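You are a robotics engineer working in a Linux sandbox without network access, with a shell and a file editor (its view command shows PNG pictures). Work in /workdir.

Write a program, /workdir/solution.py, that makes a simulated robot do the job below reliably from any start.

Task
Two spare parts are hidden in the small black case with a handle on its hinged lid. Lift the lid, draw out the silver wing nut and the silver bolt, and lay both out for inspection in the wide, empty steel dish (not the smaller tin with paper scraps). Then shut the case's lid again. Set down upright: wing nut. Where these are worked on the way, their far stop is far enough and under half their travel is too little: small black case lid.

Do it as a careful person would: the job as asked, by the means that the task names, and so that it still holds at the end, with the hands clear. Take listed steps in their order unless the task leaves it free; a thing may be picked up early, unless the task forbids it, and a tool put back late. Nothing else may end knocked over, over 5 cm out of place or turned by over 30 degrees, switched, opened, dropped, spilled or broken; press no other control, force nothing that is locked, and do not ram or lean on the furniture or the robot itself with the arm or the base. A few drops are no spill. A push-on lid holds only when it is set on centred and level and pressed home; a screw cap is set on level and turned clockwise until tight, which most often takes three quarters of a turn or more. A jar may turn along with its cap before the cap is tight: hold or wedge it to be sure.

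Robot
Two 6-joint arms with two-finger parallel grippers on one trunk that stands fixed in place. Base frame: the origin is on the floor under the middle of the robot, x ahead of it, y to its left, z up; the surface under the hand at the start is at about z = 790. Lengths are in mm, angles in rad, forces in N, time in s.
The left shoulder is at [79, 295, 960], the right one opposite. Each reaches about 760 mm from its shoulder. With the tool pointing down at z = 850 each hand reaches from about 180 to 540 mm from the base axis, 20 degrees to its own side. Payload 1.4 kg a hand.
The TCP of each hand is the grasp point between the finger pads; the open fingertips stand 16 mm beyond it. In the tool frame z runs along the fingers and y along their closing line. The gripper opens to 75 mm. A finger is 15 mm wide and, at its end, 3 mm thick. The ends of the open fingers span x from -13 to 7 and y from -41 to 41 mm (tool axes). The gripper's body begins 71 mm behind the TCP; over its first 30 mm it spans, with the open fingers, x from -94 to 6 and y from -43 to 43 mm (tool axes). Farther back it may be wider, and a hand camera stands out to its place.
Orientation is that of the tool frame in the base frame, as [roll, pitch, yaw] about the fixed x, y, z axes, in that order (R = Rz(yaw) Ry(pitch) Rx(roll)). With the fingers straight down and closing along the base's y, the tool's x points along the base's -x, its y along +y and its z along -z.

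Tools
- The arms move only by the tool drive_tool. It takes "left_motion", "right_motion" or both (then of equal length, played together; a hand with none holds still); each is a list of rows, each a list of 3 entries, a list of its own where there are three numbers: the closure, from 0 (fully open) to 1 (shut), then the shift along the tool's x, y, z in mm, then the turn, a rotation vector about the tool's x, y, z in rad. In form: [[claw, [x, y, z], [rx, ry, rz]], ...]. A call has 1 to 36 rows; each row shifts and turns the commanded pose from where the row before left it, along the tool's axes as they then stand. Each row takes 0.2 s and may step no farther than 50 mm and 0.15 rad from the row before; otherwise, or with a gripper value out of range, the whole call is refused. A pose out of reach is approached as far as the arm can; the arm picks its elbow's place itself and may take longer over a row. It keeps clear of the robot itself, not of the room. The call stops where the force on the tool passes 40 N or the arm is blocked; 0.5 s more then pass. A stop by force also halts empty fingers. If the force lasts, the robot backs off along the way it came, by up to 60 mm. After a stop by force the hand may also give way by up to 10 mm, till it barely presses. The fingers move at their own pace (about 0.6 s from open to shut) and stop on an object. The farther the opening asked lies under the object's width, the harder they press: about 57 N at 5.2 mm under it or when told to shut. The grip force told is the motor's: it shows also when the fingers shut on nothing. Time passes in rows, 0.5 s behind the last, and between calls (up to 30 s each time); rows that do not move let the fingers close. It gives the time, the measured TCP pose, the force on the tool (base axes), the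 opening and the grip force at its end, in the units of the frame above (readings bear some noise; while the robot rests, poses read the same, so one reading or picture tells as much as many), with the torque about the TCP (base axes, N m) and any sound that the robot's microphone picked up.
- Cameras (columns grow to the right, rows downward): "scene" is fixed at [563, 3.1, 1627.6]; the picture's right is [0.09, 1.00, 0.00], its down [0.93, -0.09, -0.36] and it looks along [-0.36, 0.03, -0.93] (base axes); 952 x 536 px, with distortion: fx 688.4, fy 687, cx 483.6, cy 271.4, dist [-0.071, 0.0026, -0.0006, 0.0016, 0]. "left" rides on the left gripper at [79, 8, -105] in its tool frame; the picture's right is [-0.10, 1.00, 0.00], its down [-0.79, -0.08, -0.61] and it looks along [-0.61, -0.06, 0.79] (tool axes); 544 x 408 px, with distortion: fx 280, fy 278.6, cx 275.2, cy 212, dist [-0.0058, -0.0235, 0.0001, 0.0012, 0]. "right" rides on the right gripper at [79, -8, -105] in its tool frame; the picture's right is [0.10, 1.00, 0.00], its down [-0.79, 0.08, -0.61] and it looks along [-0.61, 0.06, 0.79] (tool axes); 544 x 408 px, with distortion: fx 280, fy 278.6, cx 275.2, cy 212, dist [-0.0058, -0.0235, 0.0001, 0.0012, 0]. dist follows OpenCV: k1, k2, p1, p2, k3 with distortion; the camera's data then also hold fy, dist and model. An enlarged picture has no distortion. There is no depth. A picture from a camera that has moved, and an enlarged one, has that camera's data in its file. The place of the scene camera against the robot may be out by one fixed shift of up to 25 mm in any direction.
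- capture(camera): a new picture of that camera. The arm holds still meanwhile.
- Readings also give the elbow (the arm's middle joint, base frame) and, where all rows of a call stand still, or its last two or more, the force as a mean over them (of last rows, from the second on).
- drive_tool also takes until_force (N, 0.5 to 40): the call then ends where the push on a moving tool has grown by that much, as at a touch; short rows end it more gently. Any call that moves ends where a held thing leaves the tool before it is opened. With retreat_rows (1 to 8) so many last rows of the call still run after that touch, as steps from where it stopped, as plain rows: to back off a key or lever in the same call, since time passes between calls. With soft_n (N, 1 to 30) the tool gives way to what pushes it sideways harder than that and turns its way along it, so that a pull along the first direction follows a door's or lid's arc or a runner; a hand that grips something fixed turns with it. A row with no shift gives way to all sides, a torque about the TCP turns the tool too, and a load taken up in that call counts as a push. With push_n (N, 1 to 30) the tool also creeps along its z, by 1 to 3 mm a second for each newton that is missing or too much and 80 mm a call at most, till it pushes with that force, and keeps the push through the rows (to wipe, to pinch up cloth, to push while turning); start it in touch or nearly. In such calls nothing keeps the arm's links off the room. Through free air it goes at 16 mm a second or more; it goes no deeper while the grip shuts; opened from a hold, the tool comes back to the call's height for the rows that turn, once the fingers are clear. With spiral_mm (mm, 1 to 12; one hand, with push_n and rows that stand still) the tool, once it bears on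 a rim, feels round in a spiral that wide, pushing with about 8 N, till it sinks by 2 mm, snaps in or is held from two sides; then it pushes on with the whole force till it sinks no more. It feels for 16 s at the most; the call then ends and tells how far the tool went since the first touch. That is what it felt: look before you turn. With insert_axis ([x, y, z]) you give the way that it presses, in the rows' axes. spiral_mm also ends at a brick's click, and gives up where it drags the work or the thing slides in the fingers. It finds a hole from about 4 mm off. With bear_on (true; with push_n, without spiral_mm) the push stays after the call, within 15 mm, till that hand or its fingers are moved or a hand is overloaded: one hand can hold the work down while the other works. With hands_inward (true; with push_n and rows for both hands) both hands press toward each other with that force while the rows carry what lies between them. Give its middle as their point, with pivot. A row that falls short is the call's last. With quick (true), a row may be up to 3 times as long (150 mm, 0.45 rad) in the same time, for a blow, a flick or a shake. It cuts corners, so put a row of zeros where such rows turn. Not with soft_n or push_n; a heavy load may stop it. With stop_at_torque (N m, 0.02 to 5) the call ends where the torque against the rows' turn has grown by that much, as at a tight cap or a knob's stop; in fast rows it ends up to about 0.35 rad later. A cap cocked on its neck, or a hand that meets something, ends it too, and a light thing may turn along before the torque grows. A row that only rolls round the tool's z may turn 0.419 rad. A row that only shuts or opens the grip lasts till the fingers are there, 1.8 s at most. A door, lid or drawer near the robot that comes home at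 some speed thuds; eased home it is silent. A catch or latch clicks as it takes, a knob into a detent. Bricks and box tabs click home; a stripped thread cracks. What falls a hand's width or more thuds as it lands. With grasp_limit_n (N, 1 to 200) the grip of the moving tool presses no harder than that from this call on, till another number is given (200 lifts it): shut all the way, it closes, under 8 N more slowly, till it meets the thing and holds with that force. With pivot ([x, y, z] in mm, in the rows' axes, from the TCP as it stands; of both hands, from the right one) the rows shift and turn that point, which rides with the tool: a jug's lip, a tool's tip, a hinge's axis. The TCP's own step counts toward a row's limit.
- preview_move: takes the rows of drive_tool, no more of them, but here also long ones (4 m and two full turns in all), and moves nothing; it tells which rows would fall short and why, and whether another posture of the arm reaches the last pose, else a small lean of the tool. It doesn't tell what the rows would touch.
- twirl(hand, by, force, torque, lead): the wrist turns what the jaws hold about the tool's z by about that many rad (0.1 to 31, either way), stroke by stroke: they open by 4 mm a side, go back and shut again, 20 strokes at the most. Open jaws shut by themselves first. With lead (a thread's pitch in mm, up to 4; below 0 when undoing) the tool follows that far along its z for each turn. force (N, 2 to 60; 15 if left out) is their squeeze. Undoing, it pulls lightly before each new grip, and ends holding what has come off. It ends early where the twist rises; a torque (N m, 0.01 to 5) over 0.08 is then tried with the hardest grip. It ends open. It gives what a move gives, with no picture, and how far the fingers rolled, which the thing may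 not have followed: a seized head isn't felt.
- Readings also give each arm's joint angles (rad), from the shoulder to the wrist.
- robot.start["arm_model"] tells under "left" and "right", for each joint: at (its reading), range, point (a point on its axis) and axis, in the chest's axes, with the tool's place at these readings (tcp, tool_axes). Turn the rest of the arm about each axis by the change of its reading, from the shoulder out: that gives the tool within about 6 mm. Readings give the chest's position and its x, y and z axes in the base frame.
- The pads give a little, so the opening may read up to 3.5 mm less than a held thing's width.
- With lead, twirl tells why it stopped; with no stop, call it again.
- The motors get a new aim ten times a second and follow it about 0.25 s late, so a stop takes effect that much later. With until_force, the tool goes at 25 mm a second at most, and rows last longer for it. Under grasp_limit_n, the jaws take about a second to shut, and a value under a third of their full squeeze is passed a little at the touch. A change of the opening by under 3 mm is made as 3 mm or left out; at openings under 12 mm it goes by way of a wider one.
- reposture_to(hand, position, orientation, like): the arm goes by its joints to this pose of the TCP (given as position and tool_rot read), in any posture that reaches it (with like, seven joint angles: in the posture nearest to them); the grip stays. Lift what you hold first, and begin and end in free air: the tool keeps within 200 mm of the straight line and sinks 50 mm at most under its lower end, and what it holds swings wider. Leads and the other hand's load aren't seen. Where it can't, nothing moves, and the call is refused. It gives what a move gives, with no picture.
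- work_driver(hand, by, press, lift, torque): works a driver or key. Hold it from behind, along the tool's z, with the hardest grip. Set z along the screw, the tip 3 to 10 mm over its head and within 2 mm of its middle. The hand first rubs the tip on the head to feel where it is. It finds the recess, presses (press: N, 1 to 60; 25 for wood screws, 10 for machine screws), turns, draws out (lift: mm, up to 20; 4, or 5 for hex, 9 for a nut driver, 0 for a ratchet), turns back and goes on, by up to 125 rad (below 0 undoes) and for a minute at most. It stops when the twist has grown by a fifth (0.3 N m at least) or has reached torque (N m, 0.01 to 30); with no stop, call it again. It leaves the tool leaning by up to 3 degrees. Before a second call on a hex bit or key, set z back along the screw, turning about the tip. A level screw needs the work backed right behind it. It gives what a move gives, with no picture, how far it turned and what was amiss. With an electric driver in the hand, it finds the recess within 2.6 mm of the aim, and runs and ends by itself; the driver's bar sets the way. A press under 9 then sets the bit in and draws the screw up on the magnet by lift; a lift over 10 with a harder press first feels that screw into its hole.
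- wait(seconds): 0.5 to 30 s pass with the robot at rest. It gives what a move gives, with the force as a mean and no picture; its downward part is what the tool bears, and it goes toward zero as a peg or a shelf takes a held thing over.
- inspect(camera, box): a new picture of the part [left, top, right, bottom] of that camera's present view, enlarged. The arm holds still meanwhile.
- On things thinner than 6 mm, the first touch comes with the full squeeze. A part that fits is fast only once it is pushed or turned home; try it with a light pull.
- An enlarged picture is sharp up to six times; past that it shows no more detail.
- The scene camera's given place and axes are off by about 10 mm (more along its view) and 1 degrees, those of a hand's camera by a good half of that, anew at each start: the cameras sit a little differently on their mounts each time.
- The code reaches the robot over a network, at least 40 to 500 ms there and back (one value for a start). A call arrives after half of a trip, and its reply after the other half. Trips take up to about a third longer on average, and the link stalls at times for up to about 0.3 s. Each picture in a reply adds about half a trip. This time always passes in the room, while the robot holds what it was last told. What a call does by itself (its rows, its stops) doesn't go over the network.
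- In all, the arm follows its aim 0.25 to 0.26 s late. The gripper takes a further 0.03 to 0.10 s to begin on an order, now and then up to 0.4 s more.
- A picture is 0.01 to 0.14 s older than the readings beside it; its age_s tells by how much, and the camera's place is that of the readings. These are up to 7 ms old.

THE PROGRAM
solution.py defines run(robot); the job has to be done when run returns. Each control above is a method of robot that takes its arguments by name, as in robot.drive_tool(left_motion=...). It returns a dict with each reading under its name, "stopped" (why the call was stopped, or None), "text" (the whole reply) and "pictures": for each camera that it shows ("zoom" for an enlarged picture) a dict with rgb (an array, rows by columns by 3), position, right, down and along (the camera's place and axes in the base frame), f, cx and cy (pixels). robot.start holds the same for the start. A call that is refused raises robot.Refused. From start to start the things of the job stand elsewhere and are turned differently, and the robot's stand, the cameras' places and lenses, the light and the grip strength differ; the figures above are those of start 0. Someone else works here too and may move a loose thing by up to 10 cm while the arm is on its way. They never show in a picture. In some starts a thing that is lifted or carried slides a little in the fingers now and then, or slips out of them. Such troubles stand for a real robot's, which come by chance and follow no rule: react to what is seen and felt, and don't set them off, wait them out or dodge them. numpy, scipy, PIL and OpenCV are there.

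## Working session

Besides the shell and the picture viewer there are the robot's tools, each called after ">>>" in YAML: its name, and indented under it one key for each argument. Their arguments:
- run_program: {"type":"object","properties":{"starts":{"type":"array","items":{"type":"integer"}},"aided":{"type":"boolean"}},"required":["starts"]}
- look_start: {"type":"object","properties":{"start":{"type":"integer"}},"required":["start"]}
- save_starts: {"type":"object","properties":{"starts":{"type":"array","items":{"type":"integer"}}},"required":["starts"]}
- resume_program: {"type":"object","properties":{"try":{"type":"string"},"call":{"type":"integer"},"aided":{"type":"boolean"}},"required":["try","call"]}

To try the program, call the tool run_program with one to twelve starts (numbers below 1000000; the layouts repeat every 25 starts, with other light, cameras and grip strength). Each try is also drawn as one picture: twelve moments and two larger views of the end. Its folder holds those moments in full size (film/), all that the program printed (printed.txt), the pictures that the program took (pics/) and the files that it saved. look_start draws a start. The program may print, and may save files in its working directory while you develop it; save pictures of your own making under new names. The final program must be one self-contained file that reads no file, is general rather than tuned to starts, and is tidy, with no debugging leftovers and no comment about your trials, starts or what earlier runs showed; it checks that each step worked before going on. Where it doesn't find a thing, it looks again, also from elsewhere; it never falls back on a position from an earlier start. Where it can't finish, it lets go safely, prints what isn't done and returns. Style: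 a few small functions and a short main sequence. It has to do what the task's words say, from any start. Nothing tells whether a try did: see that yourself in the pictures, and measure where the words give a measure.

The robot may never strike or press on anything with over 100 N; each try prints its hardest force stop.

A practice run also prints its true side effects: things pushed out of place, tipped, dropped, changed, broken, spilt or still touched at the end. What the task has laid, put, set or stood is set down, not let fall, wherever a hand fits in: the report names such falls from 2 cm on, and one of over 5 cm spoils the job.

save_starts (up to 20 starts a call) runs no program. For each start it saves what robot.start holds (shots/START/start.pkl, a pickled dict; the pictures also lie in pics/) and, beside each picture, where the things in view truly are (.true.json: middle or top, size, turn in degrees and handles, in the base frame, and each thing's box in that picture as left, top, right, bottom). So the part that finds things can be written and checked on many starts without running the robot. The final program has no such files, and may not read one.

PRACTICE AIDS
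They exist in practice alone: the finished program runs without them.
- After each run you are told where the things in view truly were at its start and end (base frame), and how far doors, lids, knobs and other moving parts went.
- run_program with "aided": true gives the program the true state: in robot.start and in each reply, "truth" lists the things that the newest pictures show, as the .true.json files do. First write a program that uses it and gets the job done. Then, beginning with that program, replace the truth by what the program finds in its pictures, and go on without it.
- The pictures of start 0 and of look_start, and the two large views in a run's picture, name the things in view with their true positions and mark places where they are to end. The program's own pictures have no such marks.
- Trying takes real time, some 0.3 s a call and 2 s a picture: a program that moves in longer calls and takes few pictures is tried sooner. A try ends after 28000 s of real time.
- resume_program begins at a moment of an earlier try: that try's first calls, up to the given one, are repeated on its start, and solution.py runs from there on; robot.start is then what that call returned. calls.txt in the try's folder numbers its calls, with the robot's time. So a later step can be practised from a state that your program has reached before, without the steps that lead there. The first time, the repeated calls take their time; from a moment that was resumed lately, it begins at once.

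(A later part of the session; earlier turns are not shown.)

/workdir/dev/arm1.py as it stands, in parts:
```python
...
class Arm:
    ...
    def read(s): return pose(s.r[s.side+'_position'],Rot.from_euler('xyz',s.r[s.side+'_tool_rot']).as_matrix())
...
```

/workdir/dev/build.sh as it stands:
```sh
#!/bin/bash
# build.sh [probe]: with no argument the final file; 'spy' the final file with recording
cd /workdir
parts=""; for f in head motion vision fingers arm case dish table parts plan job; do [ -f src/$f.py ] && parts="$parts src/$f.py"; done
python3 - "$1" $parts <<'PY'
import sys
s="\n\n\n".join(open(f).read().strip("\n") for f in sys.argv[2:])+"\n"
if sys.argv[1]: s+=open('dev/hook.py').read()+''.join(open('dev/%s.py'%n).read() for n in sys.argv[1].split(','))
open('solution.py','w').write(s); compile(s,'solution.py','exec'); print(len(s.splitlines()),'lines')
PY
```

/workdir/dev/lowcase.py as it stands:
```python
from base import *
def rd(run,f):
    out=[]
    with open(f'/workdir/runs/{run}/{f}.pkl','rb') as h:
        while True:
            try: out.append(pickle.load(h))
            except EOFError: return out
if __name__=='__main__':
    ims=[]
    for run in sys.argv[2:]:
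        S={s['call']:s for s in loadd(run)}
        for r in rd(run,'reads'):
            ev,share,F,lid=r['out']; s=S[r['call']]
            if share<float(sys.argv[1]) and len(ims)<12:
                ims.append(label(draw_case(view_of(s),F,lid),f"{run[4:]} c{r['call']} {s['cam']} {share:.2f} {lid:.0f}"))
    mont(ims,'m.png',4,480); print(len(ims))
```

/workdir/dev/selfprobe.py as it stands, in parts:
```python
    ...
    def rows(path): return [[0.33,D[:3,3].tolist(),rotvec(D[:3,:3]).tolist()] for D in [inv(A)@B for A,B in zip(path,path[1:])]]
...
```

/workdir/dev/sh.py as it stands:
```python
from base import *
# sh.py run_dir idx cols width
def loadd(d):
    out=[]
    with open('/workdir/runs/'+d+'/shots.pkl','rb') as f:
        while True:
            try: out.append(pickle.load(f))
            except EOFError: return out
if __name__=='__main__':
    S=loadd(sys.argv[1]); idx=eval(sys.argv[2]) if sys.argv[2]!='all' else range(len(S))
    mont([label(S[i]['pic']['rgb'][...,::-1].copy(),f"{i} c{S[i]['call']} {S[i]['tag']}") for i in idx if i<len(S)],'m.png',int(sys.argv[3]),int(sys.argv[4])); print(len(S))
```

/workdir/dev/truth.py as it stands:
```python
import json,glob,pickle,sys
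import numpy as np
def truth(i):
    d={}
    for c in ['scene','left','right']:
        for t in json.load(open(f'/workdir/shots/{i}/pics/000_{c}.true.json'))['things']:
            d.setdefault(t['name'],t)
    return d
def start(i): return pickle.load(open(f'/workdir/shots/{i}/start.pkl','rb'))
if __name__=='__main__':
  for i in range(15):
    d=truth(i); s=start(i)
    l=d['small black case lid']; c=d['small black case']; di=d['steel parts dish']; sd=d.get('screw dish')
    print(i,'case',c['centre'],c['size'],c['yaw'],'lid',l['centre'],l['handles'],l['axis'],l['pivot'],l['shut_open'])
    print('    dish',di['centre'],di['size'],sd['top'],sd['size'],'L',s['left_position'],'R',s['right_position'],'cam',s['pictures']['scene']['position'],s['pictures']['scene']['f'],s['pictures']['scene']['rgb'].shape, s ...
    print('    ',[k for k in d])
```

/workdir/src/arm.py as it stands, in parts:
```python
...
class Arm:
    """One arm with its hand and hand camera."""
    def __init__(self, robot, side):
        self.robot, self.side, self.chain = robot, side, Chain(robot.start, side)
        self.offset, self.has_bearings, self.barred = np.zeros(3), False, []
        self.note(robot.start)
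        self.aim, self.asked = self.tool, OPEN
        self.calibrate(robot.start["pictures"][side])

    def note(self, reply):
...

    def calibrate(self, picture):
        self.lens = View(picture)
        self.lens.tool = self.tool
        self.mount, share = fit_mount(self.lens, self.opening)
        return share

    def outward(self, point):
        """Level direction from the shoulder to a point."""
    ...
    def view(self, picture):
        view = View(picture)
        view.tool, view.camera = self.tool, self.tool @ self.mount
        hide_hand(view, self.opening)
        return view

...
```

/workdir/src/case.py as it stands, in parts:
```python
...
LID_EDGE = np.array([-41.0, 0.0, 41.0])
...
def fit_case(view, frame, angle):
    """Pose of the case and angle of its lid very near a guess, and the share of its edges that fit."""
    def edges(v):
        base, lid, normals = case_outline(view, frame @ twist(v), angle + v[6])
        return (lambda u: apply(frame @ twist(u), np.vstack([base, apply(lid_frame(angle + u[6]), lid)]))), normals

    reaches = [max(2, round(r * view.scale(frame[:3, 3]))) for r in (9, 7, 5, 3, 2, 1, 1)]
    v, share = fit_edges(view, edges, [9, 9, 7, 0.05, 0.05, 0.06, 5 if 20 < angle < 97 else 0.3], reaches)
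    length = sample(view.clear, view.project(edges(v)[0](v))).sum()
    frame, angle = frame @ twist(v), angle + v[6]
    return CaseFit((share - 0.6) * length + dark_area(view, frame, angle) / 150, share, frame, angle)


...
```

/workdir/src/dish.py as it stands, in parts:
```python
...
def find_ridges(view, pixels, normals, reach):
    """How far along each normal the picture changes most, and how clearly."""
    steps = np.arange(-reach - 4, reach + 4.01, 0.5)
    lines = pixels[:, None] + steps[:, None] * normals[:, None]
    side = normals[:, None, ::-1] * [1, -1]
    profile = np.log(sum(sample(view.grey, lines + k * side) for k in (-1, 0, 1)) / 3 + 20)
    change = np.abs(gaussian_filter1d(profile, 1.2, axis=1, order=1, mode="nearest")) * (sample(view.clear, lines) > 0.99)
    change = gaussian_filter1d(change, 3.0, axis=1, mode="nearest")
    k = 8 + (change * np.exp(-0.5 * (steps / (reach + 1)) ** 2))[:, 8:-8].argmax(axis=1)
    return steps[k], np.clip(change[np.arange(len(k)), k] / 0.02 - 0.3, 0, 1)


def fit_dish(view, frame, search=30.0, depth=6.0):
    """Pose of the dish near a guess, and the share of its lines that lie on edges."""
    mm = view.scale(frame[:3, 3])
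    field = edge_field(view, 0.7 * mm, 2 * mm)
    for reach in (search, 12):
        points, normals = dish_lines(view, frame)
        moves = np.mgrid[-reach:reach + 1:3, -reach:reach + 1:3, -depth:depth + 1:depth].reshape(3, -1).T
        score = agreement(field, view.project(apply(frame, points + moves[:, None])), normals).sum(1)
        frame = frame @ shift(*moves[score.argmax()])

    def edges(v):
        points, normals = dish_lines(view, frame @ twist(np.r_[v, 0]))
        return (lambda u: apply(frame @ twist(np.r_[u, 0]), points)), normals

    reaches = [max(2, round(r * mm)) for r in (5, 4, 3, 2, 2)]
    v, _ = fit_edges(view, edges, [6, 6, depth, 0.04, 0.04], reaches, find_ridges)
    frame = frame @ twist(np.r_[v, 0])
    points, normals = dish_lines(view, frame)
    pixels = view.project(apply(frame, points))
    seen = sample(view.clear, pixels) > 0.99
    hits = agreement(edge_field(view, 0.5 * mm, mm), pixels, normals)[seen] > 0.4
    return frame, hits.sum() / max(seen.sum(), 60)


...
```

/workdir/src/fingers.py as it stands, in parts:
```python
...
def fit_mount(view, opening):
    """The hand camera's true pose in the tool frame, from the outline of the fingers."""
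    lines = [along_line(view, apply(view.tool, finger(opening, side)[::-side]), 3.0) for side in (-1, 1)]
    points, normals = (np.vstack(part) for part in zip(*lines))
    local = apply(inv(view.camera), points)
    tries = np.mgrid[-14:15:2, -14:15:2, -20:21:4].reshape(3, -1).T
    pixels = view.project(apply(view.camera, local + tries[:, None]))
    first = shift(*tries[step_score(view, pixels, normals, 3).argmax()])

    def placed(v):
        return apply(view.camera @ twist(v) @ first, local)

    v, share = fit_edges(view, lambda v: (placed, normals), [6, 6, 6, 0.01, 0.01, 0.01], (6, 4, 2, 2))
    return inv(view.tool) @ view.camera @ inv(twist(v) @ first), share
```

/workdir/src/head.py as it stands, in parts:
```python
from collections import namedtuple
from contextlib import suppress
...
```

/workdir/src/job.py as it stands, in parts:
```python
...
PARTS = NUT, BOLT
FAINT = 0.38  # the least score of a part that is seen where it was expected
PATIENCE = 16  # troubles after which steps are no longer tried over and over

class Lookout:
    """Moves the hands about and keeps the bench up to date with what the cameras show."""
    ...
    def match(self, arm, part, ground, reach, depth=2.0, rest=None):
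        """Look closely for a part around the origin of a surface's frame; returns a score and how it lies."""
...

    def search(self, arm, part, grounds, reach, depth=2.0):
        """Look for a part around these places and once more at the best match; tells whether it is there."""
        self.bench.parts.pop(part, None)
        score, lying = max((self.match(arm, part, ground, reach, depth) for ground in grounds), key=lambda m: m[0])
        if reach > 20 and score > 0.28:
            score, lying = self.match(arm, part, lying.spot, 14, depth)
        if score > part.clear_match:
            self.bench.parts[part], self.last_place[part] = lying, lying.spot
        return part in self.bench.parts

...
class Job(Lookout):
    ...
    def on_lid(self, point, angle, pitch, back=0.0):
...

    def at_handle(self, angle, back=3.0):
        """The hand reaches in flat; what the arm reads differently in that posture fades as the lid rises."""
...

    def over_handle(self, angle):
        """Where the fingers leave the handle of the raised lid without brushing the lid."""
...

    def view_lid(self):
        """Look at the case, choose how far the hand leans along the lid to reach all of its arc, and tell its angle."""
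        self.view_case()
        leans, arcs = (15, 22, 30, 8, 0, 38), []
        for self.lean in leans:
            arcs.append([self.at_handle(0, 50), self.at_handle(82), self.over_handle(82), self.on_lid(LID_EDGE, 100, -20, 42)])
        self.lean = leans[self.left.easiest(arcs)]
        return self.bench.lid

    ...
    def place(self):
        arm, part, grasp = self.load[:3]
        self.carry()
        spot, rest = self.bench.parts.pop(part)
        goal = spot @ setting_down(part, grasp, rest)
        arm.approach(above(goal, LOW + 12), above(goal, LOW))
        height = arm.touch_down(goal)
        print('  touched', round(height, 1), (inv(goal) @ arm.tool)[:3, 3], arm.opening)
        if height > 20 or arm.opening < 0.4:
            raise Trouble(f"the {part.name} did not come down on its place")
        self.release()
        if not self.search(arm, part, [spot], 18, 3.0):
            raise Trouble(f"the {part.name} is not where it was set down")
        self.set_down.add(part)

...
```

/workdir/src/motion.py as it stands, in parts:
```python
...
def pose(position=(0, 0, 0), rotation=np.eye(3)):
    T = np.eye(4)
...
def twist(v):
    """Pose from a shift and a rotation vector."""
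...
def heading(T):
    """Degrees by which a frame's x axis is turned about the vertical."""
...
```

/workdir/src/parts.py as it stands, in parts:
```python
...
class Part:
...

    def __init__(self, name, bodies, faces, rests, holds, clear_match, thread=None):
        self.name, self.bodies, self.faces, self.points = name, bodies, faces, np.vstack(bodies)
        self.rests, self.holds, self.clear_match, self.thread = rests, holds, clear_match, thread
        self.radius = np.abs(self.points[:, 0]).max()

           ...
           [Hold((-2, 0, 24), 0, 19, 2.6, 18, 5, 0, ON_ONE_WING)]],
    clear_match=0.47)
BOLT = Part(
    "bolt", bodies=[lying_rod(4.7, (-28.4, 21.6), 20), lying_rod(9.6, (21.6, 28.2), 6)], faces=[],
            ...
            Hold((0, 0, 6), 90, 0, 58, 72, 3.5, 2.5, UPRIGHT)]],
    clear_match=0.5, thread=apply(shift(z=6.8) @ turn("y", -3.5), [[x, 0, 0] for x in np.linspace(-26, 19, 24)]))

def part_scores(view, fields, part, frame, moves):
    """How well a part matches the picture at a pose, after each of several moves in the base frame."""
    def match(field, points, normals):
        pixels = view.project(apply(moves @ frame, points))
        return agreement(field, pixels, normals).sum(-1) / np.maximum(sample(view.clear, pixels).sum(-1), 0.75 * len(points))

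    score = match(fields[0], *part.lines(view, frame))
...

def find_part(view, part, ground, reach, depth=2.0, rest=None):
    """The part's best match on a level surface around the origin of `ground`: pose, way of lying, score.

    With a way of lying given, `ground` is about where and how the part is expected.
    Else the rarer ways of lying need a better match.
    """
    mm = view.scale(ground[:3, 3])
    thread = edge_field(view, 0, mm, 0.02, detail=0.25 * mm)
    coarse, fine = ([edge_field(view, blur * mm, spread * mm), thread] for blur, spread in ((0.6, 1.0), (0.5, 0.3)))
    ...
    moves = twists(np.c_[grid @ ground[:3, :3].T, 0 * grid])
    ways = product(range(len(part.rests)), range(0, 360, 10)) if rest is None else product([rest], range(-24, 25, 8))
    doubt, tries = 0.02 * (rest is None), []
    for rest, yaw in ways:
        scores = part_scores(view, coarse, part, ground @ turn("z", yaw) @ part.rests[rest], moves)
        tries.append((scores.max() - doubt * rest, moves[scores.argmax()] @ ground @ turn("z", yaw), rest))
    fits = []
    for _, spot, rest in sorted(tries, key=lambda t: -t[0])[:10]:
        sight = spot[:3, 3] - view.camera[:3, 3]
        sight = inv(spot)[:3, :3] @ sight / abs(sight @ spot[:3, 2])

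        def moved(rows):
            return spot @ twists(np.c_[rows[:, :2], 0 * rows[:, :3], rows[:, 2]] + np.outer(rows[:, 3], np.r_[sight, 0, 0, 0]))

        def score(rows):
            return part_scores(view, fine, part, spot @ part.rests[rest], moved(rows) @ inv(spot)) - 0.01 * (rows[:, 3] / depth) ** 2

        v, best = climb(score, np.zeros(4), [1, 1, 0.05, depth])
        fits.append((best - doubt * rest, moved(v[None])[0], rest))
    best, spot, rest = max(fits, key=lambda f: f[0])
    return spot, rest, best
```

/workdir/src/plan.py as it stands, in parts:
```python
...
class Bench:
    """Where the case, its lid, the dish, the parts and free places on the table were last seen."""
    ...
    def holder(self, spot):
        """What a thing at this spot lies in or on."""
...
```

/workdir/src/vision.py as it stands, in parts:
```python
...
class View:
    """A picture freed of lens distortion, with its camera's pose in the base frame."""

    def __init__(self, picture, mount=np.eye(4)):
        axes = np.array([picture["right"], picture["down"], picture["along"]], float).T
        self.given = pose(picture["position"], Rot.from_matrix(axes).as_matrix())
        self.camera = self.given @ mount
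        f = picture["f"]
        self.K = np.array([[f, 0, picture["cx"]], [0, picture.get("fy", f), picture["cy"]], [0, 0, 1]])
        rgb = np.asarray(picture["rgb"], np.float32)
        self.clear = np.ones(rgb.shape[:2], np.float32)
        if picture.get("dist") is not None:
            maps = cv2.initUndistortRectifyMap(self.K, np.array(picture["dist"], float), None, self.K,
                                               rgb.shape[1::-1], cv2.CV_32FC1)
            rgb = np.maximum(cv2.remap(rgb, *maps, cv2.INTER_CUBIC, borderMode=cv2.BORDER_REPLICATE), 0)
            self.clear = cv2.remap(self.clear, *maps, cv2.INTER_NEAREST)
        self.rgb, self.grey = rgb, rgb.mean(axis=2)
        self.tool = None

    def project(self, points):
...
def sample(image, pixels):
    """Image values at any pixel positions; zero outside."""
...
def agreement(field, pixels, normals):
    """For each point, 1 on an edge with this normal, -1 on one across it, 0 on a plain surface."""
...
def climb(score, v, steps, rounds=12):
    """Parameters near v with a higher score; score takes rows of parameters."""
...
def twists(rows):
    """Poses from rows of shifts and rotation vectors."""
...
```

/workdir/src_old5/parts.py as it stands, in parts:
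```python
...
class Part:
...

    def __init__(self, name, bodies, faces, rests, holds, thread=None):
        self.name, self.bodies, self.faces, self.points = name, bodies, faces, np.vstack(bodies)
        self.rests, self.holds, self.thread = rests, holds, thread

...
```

```bash
cd /workdir && for s in 78 81; do echo == $s; grep -n -B9 -A14 "Trouble" runs/044_start$s/log.txt | cut -c1-200; done; echo == 82; grep -n -v descent runs/044_start82/log.txt | sed -n 14,90p | cut -c1-200
```

```text
== 78
47-  miss 4.5 1.2
48-  grip 8.4
49-  lifted 8.4
50-   truth [('bolt', [451.0, 131.0, 853.0], -91.0, 2, [844.0, 863.0]), ('wing nut', [409.0, -97.0, 814.0], -38.0, 0, [804.0, 823.0])]
51-> place  call 90
52-  descent 14.2/17.8(1) 8.2/12.8(1) 4.9/9.8(1) 2.4/7.3(1) -0.1/4.9(2) -2.6/1.5(1) -5.1/-1.8(2) -7.6/-3.3(2) -10.1/-3.5(3) -12.6/-3.7(4)
53-  touched -3.7 [ 0.  -0.1  3.7] 8.4
54-  part bolt table 18 None 0.44 [421.  241.7 790.5] -177 0
55-   truth [('bolt', [438.0, 221.0, 799.0], 1.0, 0, [790.0, 807.0]), ('wing nut', [409.0, -97.0, 814.0], -38.0, 0, [804.0, 823.0])]
56:Trouble: the bolt is not where it was set down.
57-> survey  call 108
58-> locate bolt call 110
59-  table place [415.3 240.1 790. ]
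60-> view_case  call 110
61-  case left 0.97 100 [-1.2 -3.   0.3]
62-  part bolt table 42 None 0.57 [427.2 243.7 789.1] -180 0
63-  part bolt table 14 None 0.65 [427.  241.7 790. ] 179 0
64-grasp bolt left (3, 0, 6) [180.  25.  -0.] [ 380.8 -112. ] 0
65-> pick bolt call 115
66-  part bolt table 24 0 0.45 [423.4 245.9 790.7] -176 0
67-  part bolt table 8 0 0.46 [420.7 243.  790.8] 179 0
68-  descent 18.1/20.7(1) 9.4/15.2(1) 3.7/8.7(2) 1.2/6.9(3) -1.3/3.7(2) -3.8/0.6(2) -6.3/-2.1(2) -8.8/-2.8(3) -11.3/-2.9(6)
69-  touch -2.9 reading [ 1.1 -0.6  2.7]
70-  part bolt table 11 0 0.48 [422.8 243.8 787.8] -176 0
== 81
51-  miss -8.7 -1.7
52-  grip 8.6
53-  lifted 8.6
54-   truth [('bolt', [442.0, 120.0, 841.0], -89.0, 3, [831.0, 851.0]), ('wing nut', [457.0, -268.0, 814.0], 178.0, 0, [804.0, 823.0])]
55-> place  call 91
56-  descent 13.0/17.6(3) 7.0/11.1(1) 4.5/6.7(1) 2.0/4.3(0) -0.5/2.3(2) -3.0/1.3(1) -5.5/1.0(4) -8.0/0.9(4)
57-  touched 0.9 [-2.7 -0.1  0.3] 8.2
58-  part bolt table 18 None 0.46 [ 412.6 -137.1  786.6] 19 0
59-   truth [('bolt', [424.0, -125.0, 799.0], -162.0, 0, [790.0, 807.0]), ('wing nut', [457.0, -268.0, 814.0], 178.0, 0, [804.0, 823.0])]
60:Trouble: the bolt is not where it was set down.
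61-> survey  call 107
62-> locate bolt call 109
63-  table place [ 417.4 -141.5  790. ]
64-> view_dish  call 109
65-  dish right 0.92 [ 0.   1.  -1.6]
66-  part bolt table 42 None 0.47 [ 408.9 -136.9  789.7] 21 0
67-  part bolt table 14 None 0.57 [ 408.9 -136.9  789.2] 22 0
68-grasp bolt right (3, 0, 6) [180.   5. 180.] [ 439.4 -233.2] 0
69-> pick bolt call 114
70-  part bolt table 24 0 0.46 [ 411.1 -135.5  787.9] 19 0
71-  part bolt table 8 0 0.54 [ 412.7 -137.1  788.3] 18 0
72-  descent 15.8/21.6(2) 6.2/10.6(2) 3.7/7.1(0) 1.2/3.7(0) -1.3/3.0(1) -3.8/2.9(2) -6.3/2.8(4)
73-  touch 2.8 reading [ 0.4 -0.3 -2.9]
74-  part bolt table 11 0 0.58 [ 411.6 -141.5  791.2] 21 0
== 82
14:  case left 0.95 101 [-3.3 -3.1 -3.6]
15:  part bolt case 32 None 0.47 [479.5 105.9 793.8] 95 0
16:  part bolt case 32 None 0.69 [478.8 126.1 792.9] 89 0
17:  part bolt case 14 None 0.8 [479.1 126.2 793.2] 89 0
18:  part wing nut case 32 None 0.83 [478.4  61.6 795.6] 89 0
19:  part wing nut case 32 None 0.42 [448.4 152.8 788.9] -100 2
20:  part wing nut case 14 None 0.84 [478.5  61.7 795.8] 89 0
21:grasp wing nut left (0, 0, 5) [175.9  15.   -1.1] [420. -20.] 0
22:> pick wing nut call 30
23:  case left 0.99 101 [-0.9  1.2 -6.3]
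24:  part wing nut case 24 0 0.85 [499.7  84.  797.9] 89 0
25:   truth [('bolt', [452.0, 130.0, 803.0], -89.0, 0, [794.0, 811.0]), ('wing nut', [476.0, 86.0, 804.0], -87.0, 0, [794.0, 813.0])]
26:Trouble: the wing nut has been moved.
27:> survey  call 34
28:grasp wing nut right (0, 0, 5) [-164.6   24.2 -173.6] [ 457.5 -240.7] 0
29:> view_dish  call 36
30:  dish right 0.92 [-30.8   2.6   0.7]
31:grasp wing nut right (0, 0, 5) [-165.5   14.5 -176.3] [ 458.1 -196.9] 0
32:> pick wing nut call 38
33:  case right 0.89 100 [ 3.4 -9.6 -2.3]
34:  part wing nut case 24 0 0.79 [505.1  72.8 794.8] 93 0
35:  part wing nut case 8 0 0.73 [507.9  71.7 795.1] 93 0
37:  touch -2.7 reading [-0.4 -0.8 -1.6]
38:  part wing nut case 11 0 0.58 [509.3  75.1 792.4] 92 0
39:  miss 2.3 -5.3
40:  grip 1.7
41:   truth [('bolt', [452.0, 130.0, 803.0], -89.0, 0, [794.0, 811.0]), ('wing nut', [474.0, 88.0, 804.0], -91.0, 0, [794.0, 813.0])]
42:Trouble: the fingers did not shut on the wing nut.
43:> survey  call 63
44:> locate wing nut call 65
45:> view_case  call 65
46:  case left 0.99 100 [ 0.5 -1.5  1.3]
47:  part bolt case 32 None 0.44 [479.6 107.1 793.6] -90 0
48:  part bolt case 32 None 0.66 [479.7 127.3 793.2] 89 0
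49:  part bolt case 14 None 0.79 [479.7 127.3 793.6] 89 0
50:  part wing nut case 32 None 0.84 [500.4  84.9 796.9] -93 0
51:  part wing nut case 32 None 0.39 [448.9 160.6 788.4] -144 1
52:  part wing nut case 14 None 0.83 [500.3  85.3 797.4] -93 0
53:grasp wing nut right (0, 0, 5) [-164.6   24.2    6.4] [ 457.5 -196.8] 0
54:> view_dish  call 73
55:  dish right 0.99 [ 0.1 -4.1 -1.5]
56:grasp wing nut right (14, 0, 14) [-165.5   14.5    3.7] [ 458.3 -196.9] 0
57:> pick wing nut call 76
58:  case right 0.86 100 [ 4.4 -6.   0.4]
59:  part wing nut case 24 0 0.78 [504.6  78.1 795.1] -93 0
60:  part wing nut case 8 0 0.73 [504.6  77.5 796.2] -95 0
61:  touch 0.0 reading [0.5 0.8 1.4]
62:  part wing nut case 8 0 0.66 [506.   78.6 796.4] -94 0
63:  miss 1.6 -2.3
64:  grip 1.9
65:  lifted 1.9
66:   truth [('bolt', [452.0, 130.0, 803.0], -89.0, 0, [794.0, 811.0]), ('wing nut', [466.0, 84.0, 840.0], -92.0, 16, [827.0, 853.0])]
67:> place  call 92
68:  dish right 1.0 [ 3.5  0.1 -2. ]
70:  touched -1.4 [ 0.1 -0.1  1.4] 1.9
71:  part wing nut dish 18 None 0.74 [ 466.9 -195.6  806.7] -160 0
72:   truth [('bolt', [452.0, 130.0, 803.0], -89.0, 0, [794.0, 811.0]), ('wing nut', [441.0, -193.0, 814.0], -160.0, 0, [804.0, 823.0])]
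73:grasp bolt left (3, 0, 6) [180.  -5. 180.] [420. -40.] 0
74:> pick bolt call 109
75:  case left 0.85 100 [-13.6  18.8  -8.4]
76:  part bolt case 24 0 0.7 [473.7 139.6 793.4] 92 0
77:  part bolt case 8 0 0.74 [470.4 141.9 794.4] 92 0
79:  touch 9.5 reading [ 4.1 -1.4 -9.4]
80:  part bolt case 17 0 0.59 [468.1 138.2 804. ] 97 0
81:  miss -0.4 4.3
82:  grip 8.1
83:  lifted 8.1
84:   truth [('bolt', [449.0, 134.0, 841.0], -88.0, 2, [832.0, 850.0]), ('wing nut', [441.0, -193.0, 814.0], -160.0, 0, [804.0, 823.0])]
85:> place  call 132
86:   [call 142 LAG left [ -2.6   3.  -18.6] rot 1.4 at [418.3 -41.1 819.5] q [0.929, 0.911, 0.0, 1.166, 1.018, 1.669, -1.861]]
88:  touched 13.1 [  2.    0.5 -12.9] 8.2
89:  part bolt table 18 None 0.57 [420.2 -44.6 788.4] -161 0
90:   truth [('bolt', [410.0, -33.0, 799.0], 21.0, 0, [790.0, 807.0]), ('wing nut', [441.0, -193.0, 814.0], -160.0, 0, [804.0, 823.0])]
91:grasp bolt right (3, 0, 6) [180.   5.  -0.] [ 461.8 -240.7] 0
92:> pick bolt call 146
93:  part bolt table 24 0 0.44 [437.7 -35.1 790.4] -161 0
94:  part bolt table 8 0 0.47 [442.5 -35.1 790.2] -157 0
```

```bash
cd /workdir/dev && export OMP_NUM_THREADS=1 OPENBLAS_NUM_THREADS=1; cat finds.py; python3 finds.py "[('044_start78',range(106,135)),('044_start81',range(105,120)),('044_start82',range(36,64))]"
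```

```text
from lowcase import *
ims=[]
for run,calls in eval(sys.argv[1]):
    S={s['call']:s for s in loadd(run)}
    for r in rd(run,'finds'):
        if r['call'] not in calls: continue
        s=S[r['call']]; v=view_of(s); part=NUT if r['part']=='wing nut' else BOLT; spot,rest,score=r['out']
        v.clear=np.unpackbits(r['clear'])[:v.grey.size].reshape(v.grey.shape).astype(np.float32)
        im=canvas(v,1,0.8); im[v.clear<.5]//=2; draw_part(im,v,part,spot,rest)
        ims.append(label(im,f"{run[4:]} {r['call']} {r['part']} {score:.2f} r{rest}"))
mont(ims,'m.png',3,640)
```

View /workdir/dev/m.png

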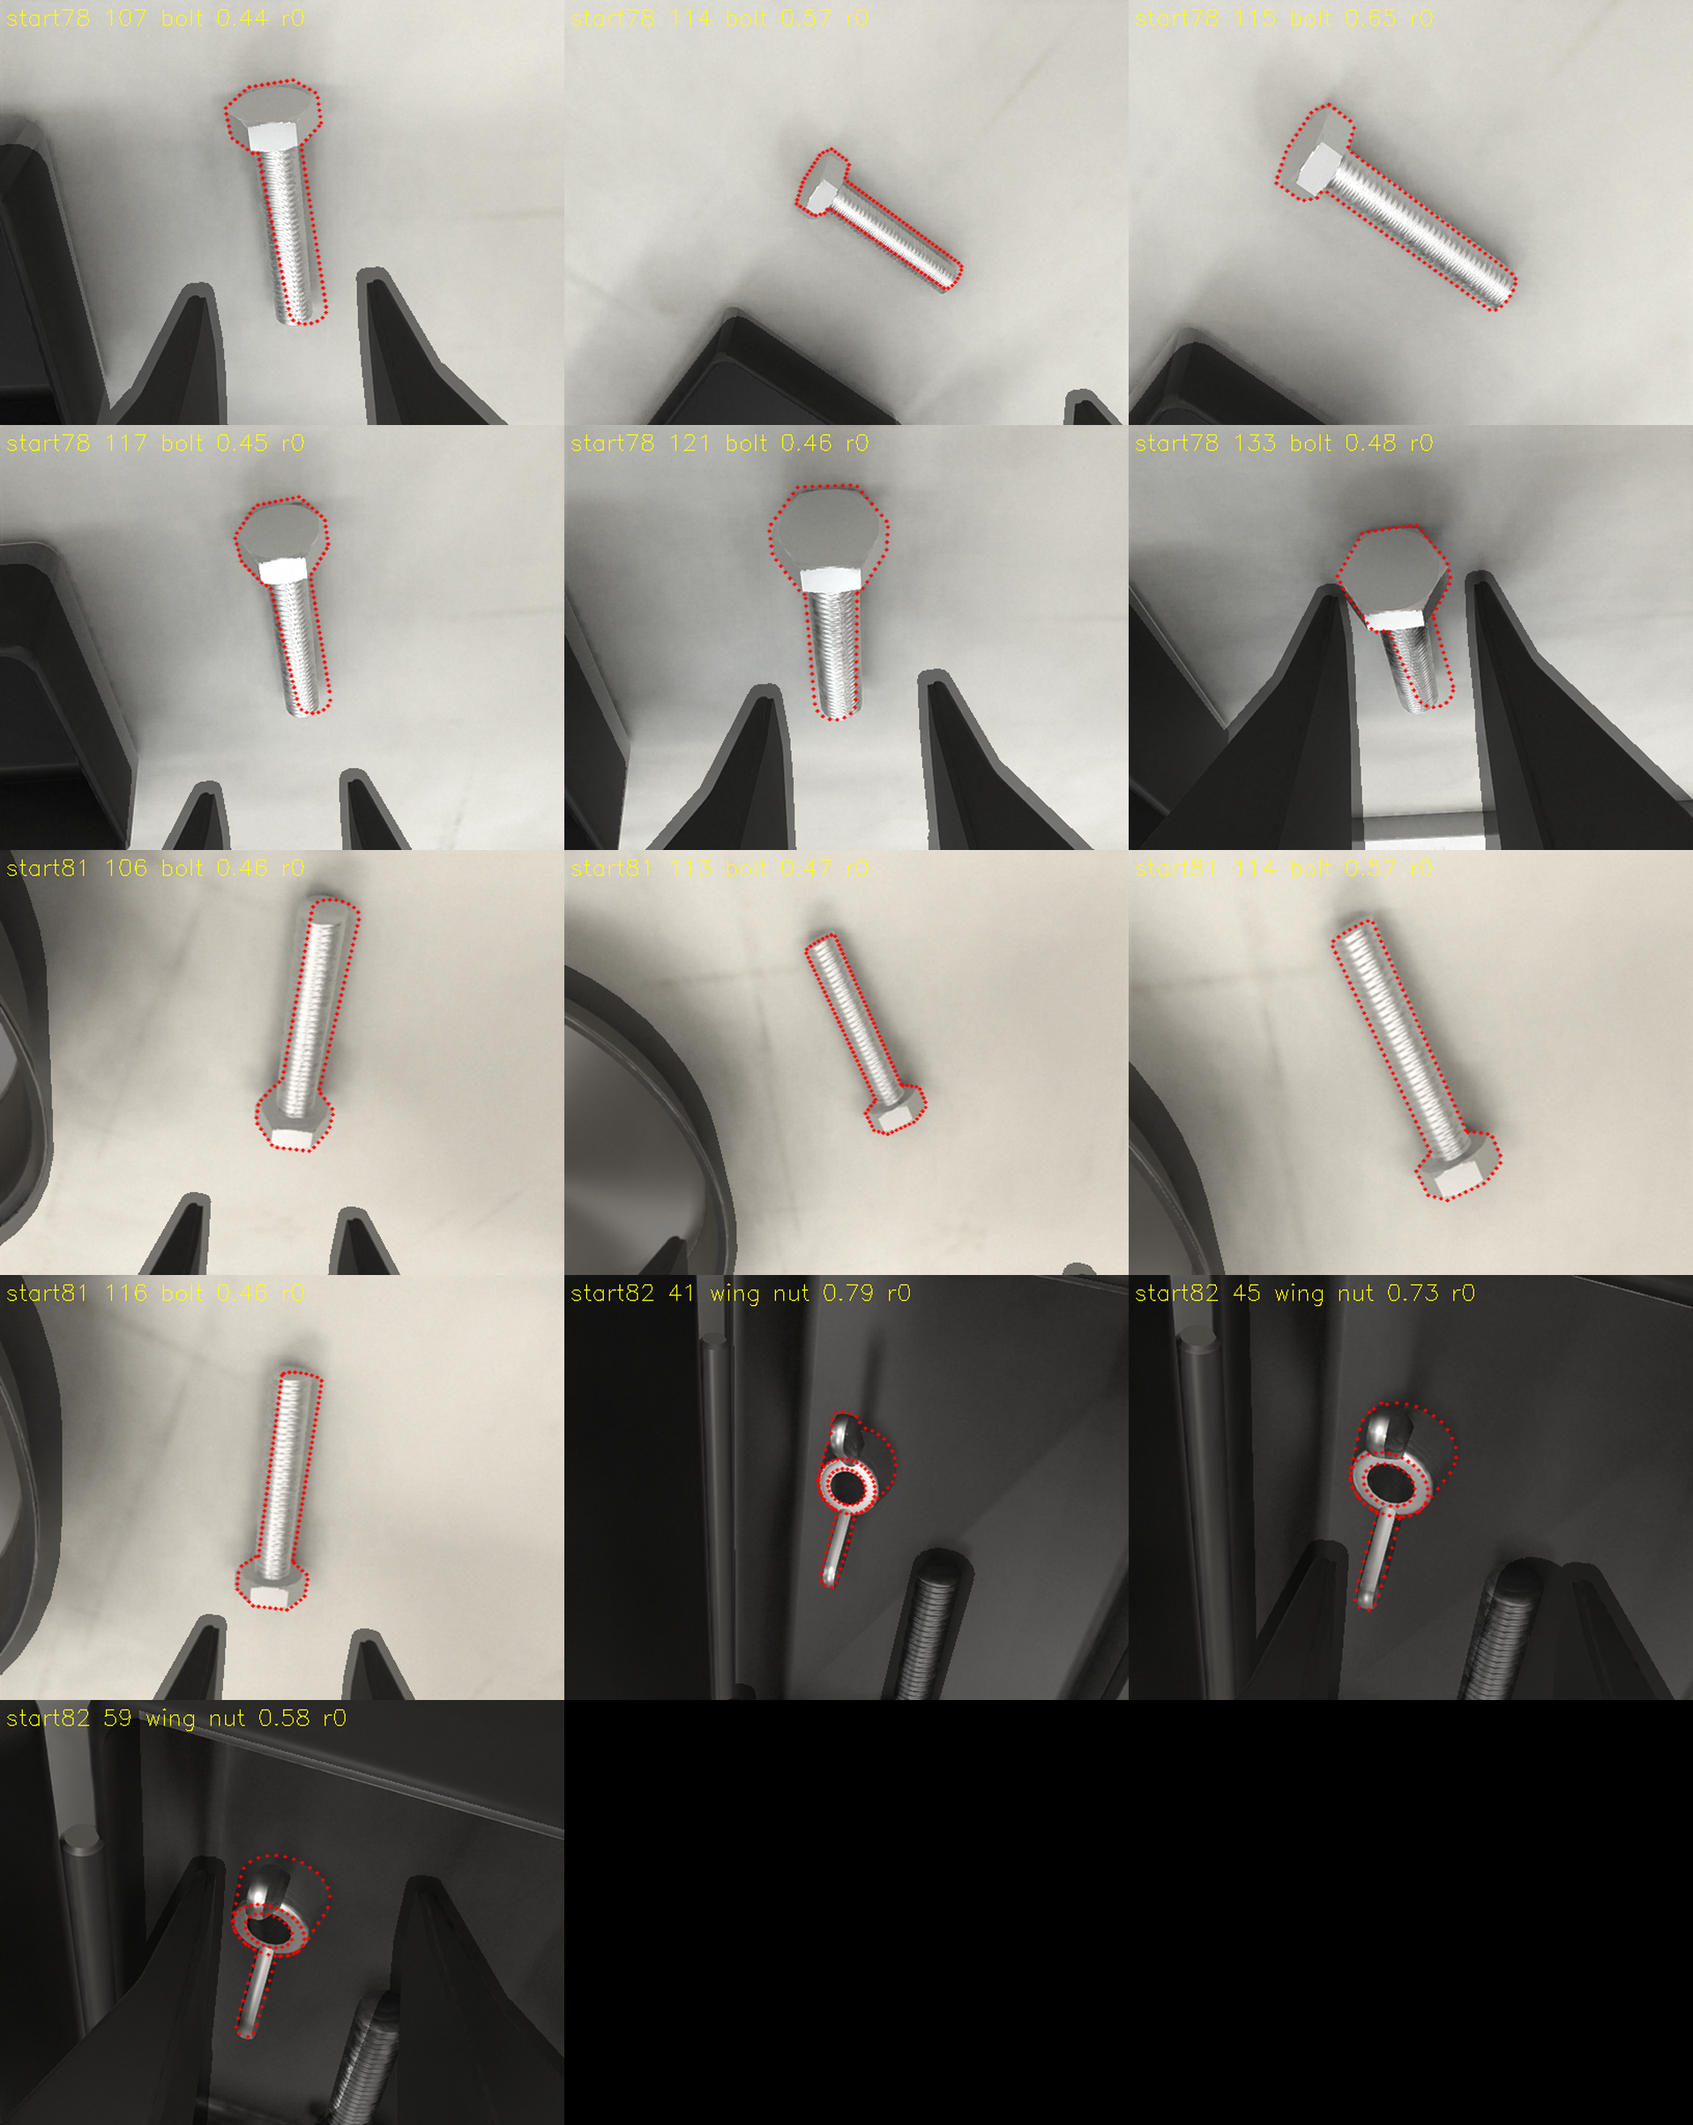

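```bash
cd /workdir/dev && export OMP_NUM_THREADS=1 OPENBLAS_NUM_THREADS=1; cat lowcase.py | head -30; grep -h "  part " ../runs/0{2[5-9],3,4}*_start*/log.txt | awk '{n=($2=="wing")?1:0; part=$2; holder=$(3+n); reach=$(4+n); rest=$(5+n); sc=$(6+n); if(rest=="None") print part, holder, reach, int(sc*20)/20}' | sort | uniq -c | awk '{k=$2" "$3" "$4; a[k]=a[k]" "$5":"$1} END{for(k in a) print k, a[k]}' | sort
```

```text
from base import *
def rd(run,f):
    out=[]
    with open(f'/workdir/runs/{run}/{f}.pkl','rb') as h:
        while True:
            try: out.append(pickle.load(h))
            except EOFError: return out
if __name__=='__main__':
    ims=[]
    for run in sys.argv[2:]:
        S={s['call']:s for s in loadd(run)}
        for r in rd(run,'reads'):
            ev,share,F,lid=r['out']; s=S[r['call']]
            if share<float(sys.argv[1]) and len(ims)<12:
                ims.append(label(draw_case(view_of(s),F,lid),f"{run[4:]} c{r['call']} {s['cam']} {share:.2f} {lid:.0f}"))
    mont(ims,'m.png',4,480); print(len(ims))
bolt case 14  0.4:2 0.6:17 0.65:2 0.7:7 0.75:19 0.8:49
bolt case 32  0.25:7 0.3:4 0.35:5 0.4:31 0.45:49 0.5:16 0.55:18 0.6:16 0.65:23 0.7:43 0.75:19
bolt dish 14  0.15:1 0.45:1 0.5:2 0.55:12 0.6:14 0.65:20 0.7:13 0.75:20 0.8:4 0.85:2
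bolt dish 18  0.5:7 0.55:10 0.6:13 0.65:12 0.7:4 0.75:2
bolt dish 54  0.25:3 0.35:7 0.4:2 0.45:3 0.55:4 0.6:1
bolt table 14  0.55:1 0.6:1 0.65:4 0.75:1
bolt table 18  0.35:2 0.4:1 0.45:4 0.5:4 0.55:3 0.6:3 0.65:2
bolt table 30  0.25:7 0.3:7 0.35:4 0.4:2 0.6:1 0.7:1
bolt table 42  0:7 0.05:6 0.1:3 0.15:6 0.2:13 0.25:3 0.3:1 0.35:3 0.45:1 0.5:1 0.55:2 0.6:2 0.65:1
wing case 14  0.3:1 0.35:1 0.4:6 0.45:6 0.5:6 0.7:3 0.75:7 0.8:42 0.85:10
wing case 32  0.25:2 0.3:8 0.35:11 0.4:39 0.45:38 0.5:6 0.7:6 0.75:4 0.8:58 0.85:11
wing dish 14  0.2:1 0.3:1 0.35:2 0.4:6 0.45:1 0.5:1 0.55:1 0.6:3 0.65:21 0.7:35 0.75:27 0.8:4
wing dish 18  0.6:5 0.65:28 0.7:30 0.75:8
wing dish 54  0.25:5 0.3:4 0.35:4 0.4:6 0.5:2 0.6:1 0.65:5 0.7:2 0.75:3
wing table 14  0:3 0.3:4 0.35:22 0.4:5 0.45:4 0.5:2 0.55:5 0.6:21 0.65:15 0.7:5
wing table 18  0.5:3 0.55:15 0.6:6 0.65:9 0.7:6 0.75:1
wing table 42  0:12 0.05:25 0.1:20 0.15:25 0.2:21 0.25:19 0.3:24 0.35:30 0.4:8 0.45:2 0.5:3 0.55:17 0.6:9 0.65:16 0.7:2
```

```bash
cd /workdir && rm -rf src_old8 && cp -r src src_old8 && python3 - <<'E'
import re
def sub(f,a,b):
    f='src/'+f+'.py'; s=open(f).read(); assert s.count(a)==1,(f,a,s.count(a)); open(f,'w').write(s.replace(a,b))
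s=open('src/job.py').read()
s=''.join(l for l in s.splitlines(True) if not re.match(r"\s*print\('",l))
open('src/job.py','w').write(s)
sub('job','''    def search(self, arm, part, grounds, reach, depth=2.0):''','''    def search(self, arm, part, grounds, reach, depth=2.0, expected=False):''')
sub('job','''        if score > part.clear_match:''','''        if score > (FAINT if expected else CLEAR):''')
sub('job','''self.search(arm, part, [spot], 18, 3.0):''','''self.search(arm, part, [spot], 18, 3.0, expected=True):''')
sub('job','''FAINT = 0.38  # the least score of a part that is seen where it was expected
''','''FAINT, CLEAR = 0.38, 0.47  # the least score of a part that is seen where it was expected, and anywhere else
''')
sub('parts','rests, holds, clear_match, thread=None)','rests, holds, thread=None)')
sub('parts','self.rests, self.holds, self.clear_match, self.thread = rests, holds, clear_match, thread','self.rests, self.holds, self.thread = rests, holds, thread')
sub('parts',''',
    clear_match=0.47)''',')')
sub('parts','clear_match=0.5, thread','thread')
E
awk 'length>120{print FILENAME":"FNR": "length}' src/*.py; python3 -m pyflakes --version 2>/dev/null; python3 - <<'E'
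import ast,re,collections,glob
src="\n".join(open('/workdir/src/%s.py'%f).read() for f in "head motion vision fingers arm case dish table parts plan job".split())
t=ast.parse(src)
names=[n.name for n in ast.walk(t) if isinstance(n,(ast.FunctionDef,ast.ClassDef))]+[x.id for n in t.body if isinstance(n,ast.Assign) for x in ast.walk(n.targets[0]) if isinstance(x,ast.Name)]+[n.attr for n in ast.walk(t) if isinstance(n,ast.Attribute) and isinstance(n.ctx,ast.Store)]
for n in sorted(set(names)):
    c=len(re.findall(r'\b'+n+r'\b',src))
    if c<=2: print(n,c,end='; ')
E
```

```text
src/dish.py:24: 122
src/job.py:226: 127
src/parts.py:72: 125
src/parts.py:104: 127
src/parts.py:107: 133
Arm 2; Bench 2; CASE_FLOOR 2; CLEAR 2; Chain 2; DISH 2; DOWN 2; Job 2; Lookout 2; MOST_LEAN 2; MOST_TILT 2; ON_ONE_WING 2; calibrate 2; carry 2; climb 2; dark_area 2; fill_dish 2; find_part 2; find_ridges 2; find_steps 2; finish 2; fit_case 2; fit_mount 2; forward 2; free_spots 2; grasp_choices 2; halt 2; heading 2; hide_hand 2; is_empty 2; lay_out 2; let_go 2; likely_places 2; locate 2; lower_by_handle 2; mouth 2; new_things 2; next_move 2; on_plane 2; pick 2; raise_by_handle 2; rebase 2; review 2; rough_fits 2; route 2; search_case 2; search_dish 2; search_table 2; shut_lid 2; sink 2; straddle 2; survey 2; wide_views 2; 
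```

```bash
cd /workdir && python3 - <<'E'
def sub(f,a,b):
    f='src/'+f+'.py'; s=open(f).read(); assert s.count(a)==1,(f,a,s.count(a)); open(f,'w').write(s.replace(a,b))
sub('head','from collections import namedtuple','''"""Open the black case, lay the wing nut (upright) and the bolt into the steel dish, and shut the case.

Case, dish and parts are found by fitting their outlines to the pictures. The scene camera gives rough places;
each hand then corrects them with its own camera, and finds heights by touch. Every step is checked by sight or
by the grip, and after a trouble the bench is looked at afresh. Lengths are in mm, angles mostly in degrees.
"""
from collections import namedtuple''')
sub('dish','''    change = np.abs(gaussian_filter1d(profile, 1.2, axis=1, order=1, mode="nearest")) * (sample(view.clear, lines) > 0.99)
    change = gaussian_filter1d(change, 3.0, axis=1, mode="nearest")
''','''    change = np.abs(gaussian_filter1d(profile, 1.2, axis=1, order=1, mode="nearest"))
    change = gaussian_filter1d(change * (sample(view.clear, lines) > 0.99), 3.0, axis=1, mode="nearest")
''')
sub('job','''            arcs.append([self.at_handle(0, 50), self.at_handle(82), self.over_handle(82), self.on_lid(LID_EDGE, 100, -20, 42)])
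''','''            arcs.append([self.at_handle(0, 50), self.at_handle(82), self.over_handle(82),
                         self.on_lid(LID_EDGE, 100, -20, 42)])
''')
sub('parts','''        return agreement(field, pixels, normals).sum(-1) / np.maximum(sample(view.clear, pixels).sum(-1), 0.75 * len(points))
''','''        seen = np.maximum(sample(view.clear, pixels).sum(-1), 0.75 * len(points))
        return agreement(field, pixels, normals).sum(-1) / seen
''')
s=open('src/parts.py').read()
i=s.index('def find_part(')
s=s[:i]+'''def refine_part(view, fields, part, spot, rest, depth):
    """Score and pose of the best match near a spot: slid and turned on its surface, and along the line of sight."""
    sight = spot[:3, 3] - view.camera[:3, 3]
    sight = inv(spot)[:3, :3] @ sight / abs(sight @ spot[:3, 2])
    ways = np.vstack([np.eye(6)[[0, 1, 5]], np.r_[sight, 0, 0, 0]])

    def score(rows):
        moves = spot @ twists(rows @ ways) @ inv(spot)
        return part_scores(view, fields, part, spot @ part.rests[rest], moves) - 0.01 * (rows[:, 3] / depth) ** 2

    v, best = climb(score, np.zeros(4), [1, 1, 0.05, depth])
    return best, spot @ twist(v @ ways)


'''+s[i:]
a=s.index('        sight = spot[:3, 3] - view.camera[:3, 3]\n        sight = inv'); b=s.index('    best, spot, rest = max(fits')
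s=s[:a]+'''        best, spot = refine_part(view, fine, part, spot, rest, depth)
        fits.append((best - doubt * rest, spot, rest))
'''+s[b:]
open('src/parts.py','w').write(s)
sub('vision','''    def __init__(self, picture, mount=np.eye(4)):''','''    def __init__(self, picture):''')
sub('vision','''        self.given = pose(picture["position"], Rot.from_matrix(axes).as_matrix())
        self.camera = self.given @ mount
''','''        self.camera = pose(picture["position"], Rot.from_matrix(axes).as_matrix())
''')
sub('vision','''        self.rgb, self.grey = rgb, rgb.mean(axis=2)
        self.tool = None
''','''        self.grey, self.tool = rgb.mean(axis=2), None
''')
sub('arm','''        self.calibrate(robot.start["pictures"][side])
''','''        self.lens = View(robot.start["pictures"][side])
        self.lens.tool = self.tool
        self.mount = fit_mount(self.lens, self.opening)
''')
sub('arm','''    def calibrate(self, picture):
        self.lens = View(picture)
        self.lens.tool = self.tool
        self.mount, share = fit_mount(self.lens, self.opening)
        return share

''','')
sub('fingers','v, share = fit_edges','v, _ = fit_edges')
sub('fingers','inv(twist(v) @ first), share','inv(twist(v) @ first)')
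E
grep -n "\.rgb\|\.given" src/*.py; sed -n '/^def find_part/,$p' src/parts.py; awk 'length>120{print FILENAME":"FNR": "length}' src/*.py; grep -n "rgb\|given\|fit_mount" dev/base.py dev/finds.py dev/sh.py | head
```

```text
def find_part(view, part, ground, reach, depth=2.0, rest=None):
    """The part's best match on a level surface around the origin of `ground`: pose, way of lying, score.

    With a way of lying given, `ground` is about where and how the part is expected.
    Else the rarer ways of lying need a better match.
    """
    mm = view.scale(ground[:3, 3])
    thread = edge_field(view, 0, mm, 0.02, detail=0.25 * mm)
    coarse, fine = ([edge_field(view, blur * mm, spread * mm), thread] for blur, spread in ((0.6, 1.0), (0.5, 0.3)))
    grid = np.mgrid[-reach:reach + 1:2, -reach:reach + 1:2, 0:1].reshape(3, -1).T
    moves = twists(np.c_[grid @ ground[:3, :3].T, 0 * grid])
    ways = product(range(len(part.rests)), range(0, 360, 10)) if rest is None else product([rest], range(-24, 25, 8))
    doubt, tries = 0.02 * (rest is None), []
    for rest, yaw in ways:
        scores = part_scores(view, coarse, part, ground @ turn("z", yaw) @ part.rests[rest], moves)
        tries.append((scores.max() - doubt * rest, moves[scores.argmax()] @ ground @ turn("z", yaw), rest))
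    fits = []
    for _, spot, rest in sorted(tries, key=lambda t: -t[0])[:10]:
        best, spot = refine_part(view, fine, part, spot, rest, depth)
        fits.append((best - doubt * rest, spot, rest))
    best, spot, rest = max(fits, key=lambda f: f[0])
    return spot, rest, best
dev/base.py:8:    im=(255*(np.clip(view.rgb[...,::-1],0,255)/255)**gamma).astype(np.uint8)
dev/sh.py:11:    mont([label(S[i]['pic']['rgb'][...,::-1].copy(),f"{i} c{S[i]['call']} {S[i]['tag']}") for i in idx if i<len(S)],'m.png',int(sys.argv[3]),int(sys.argv[4])); print(len(S))
```

```bash
cd /workdir && sed -i 's/view.rgb\[...,::-1\]/np.dstack([view.grey]*3)/' dev/base.py && cat >> dev/spy.py <<'E'
_match=Lookout.match
def _m(s,arm,part,ground,reach,depth=2.0,rest=None):
    sc,l=_match(s,arm,part,ground,reach,depth,rest); print('  part',part.name,s.bench.holder(ground),round(reach),rest,round(sc,2),l.spot[:3,3],round(heading(l.spot)),l.rest); return sc,l
Lookout.match=_m
_read2=read_case
def read_case(view,frame,*a,**k):
    f=_read2(view,frame,*a,**k)
    if not a: print('  case',round(f.share,2),round(f.lid),(f.frame-frame)[:3,3])
    return f
_fd=fit_dish
def fit_dish(view,frame,search=30.,depth=6.):
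    f,sh=_fd(view,frame,search,depth)
    if search==48: print('  dish',round(sh,2),(f-frame)[:3,3])
    return f,sh
_nm=Bench.next_move
def _n(s,arms,part):
    move=_nm(s,arms,part)
    if move: print('grasp', part.name, move.arm.side, move.grasp.hold.point, np.degrees(Rot.from_matrix(move.grasp.tool[:3, :3]).as_euler('xyz')), move.place.spot[:2, 3], move.place.rest)
    return move
Bench.next_move=_n
_go3=Arm.go
def _g3(s,*a,**k):
    _go3(s,*a,**k)
    if 'grasp_limit_n' in k: print('  grip',s.opening)
Arm.go=_g3
E
dev/build.sh spy
```

```text
1672 lines
```

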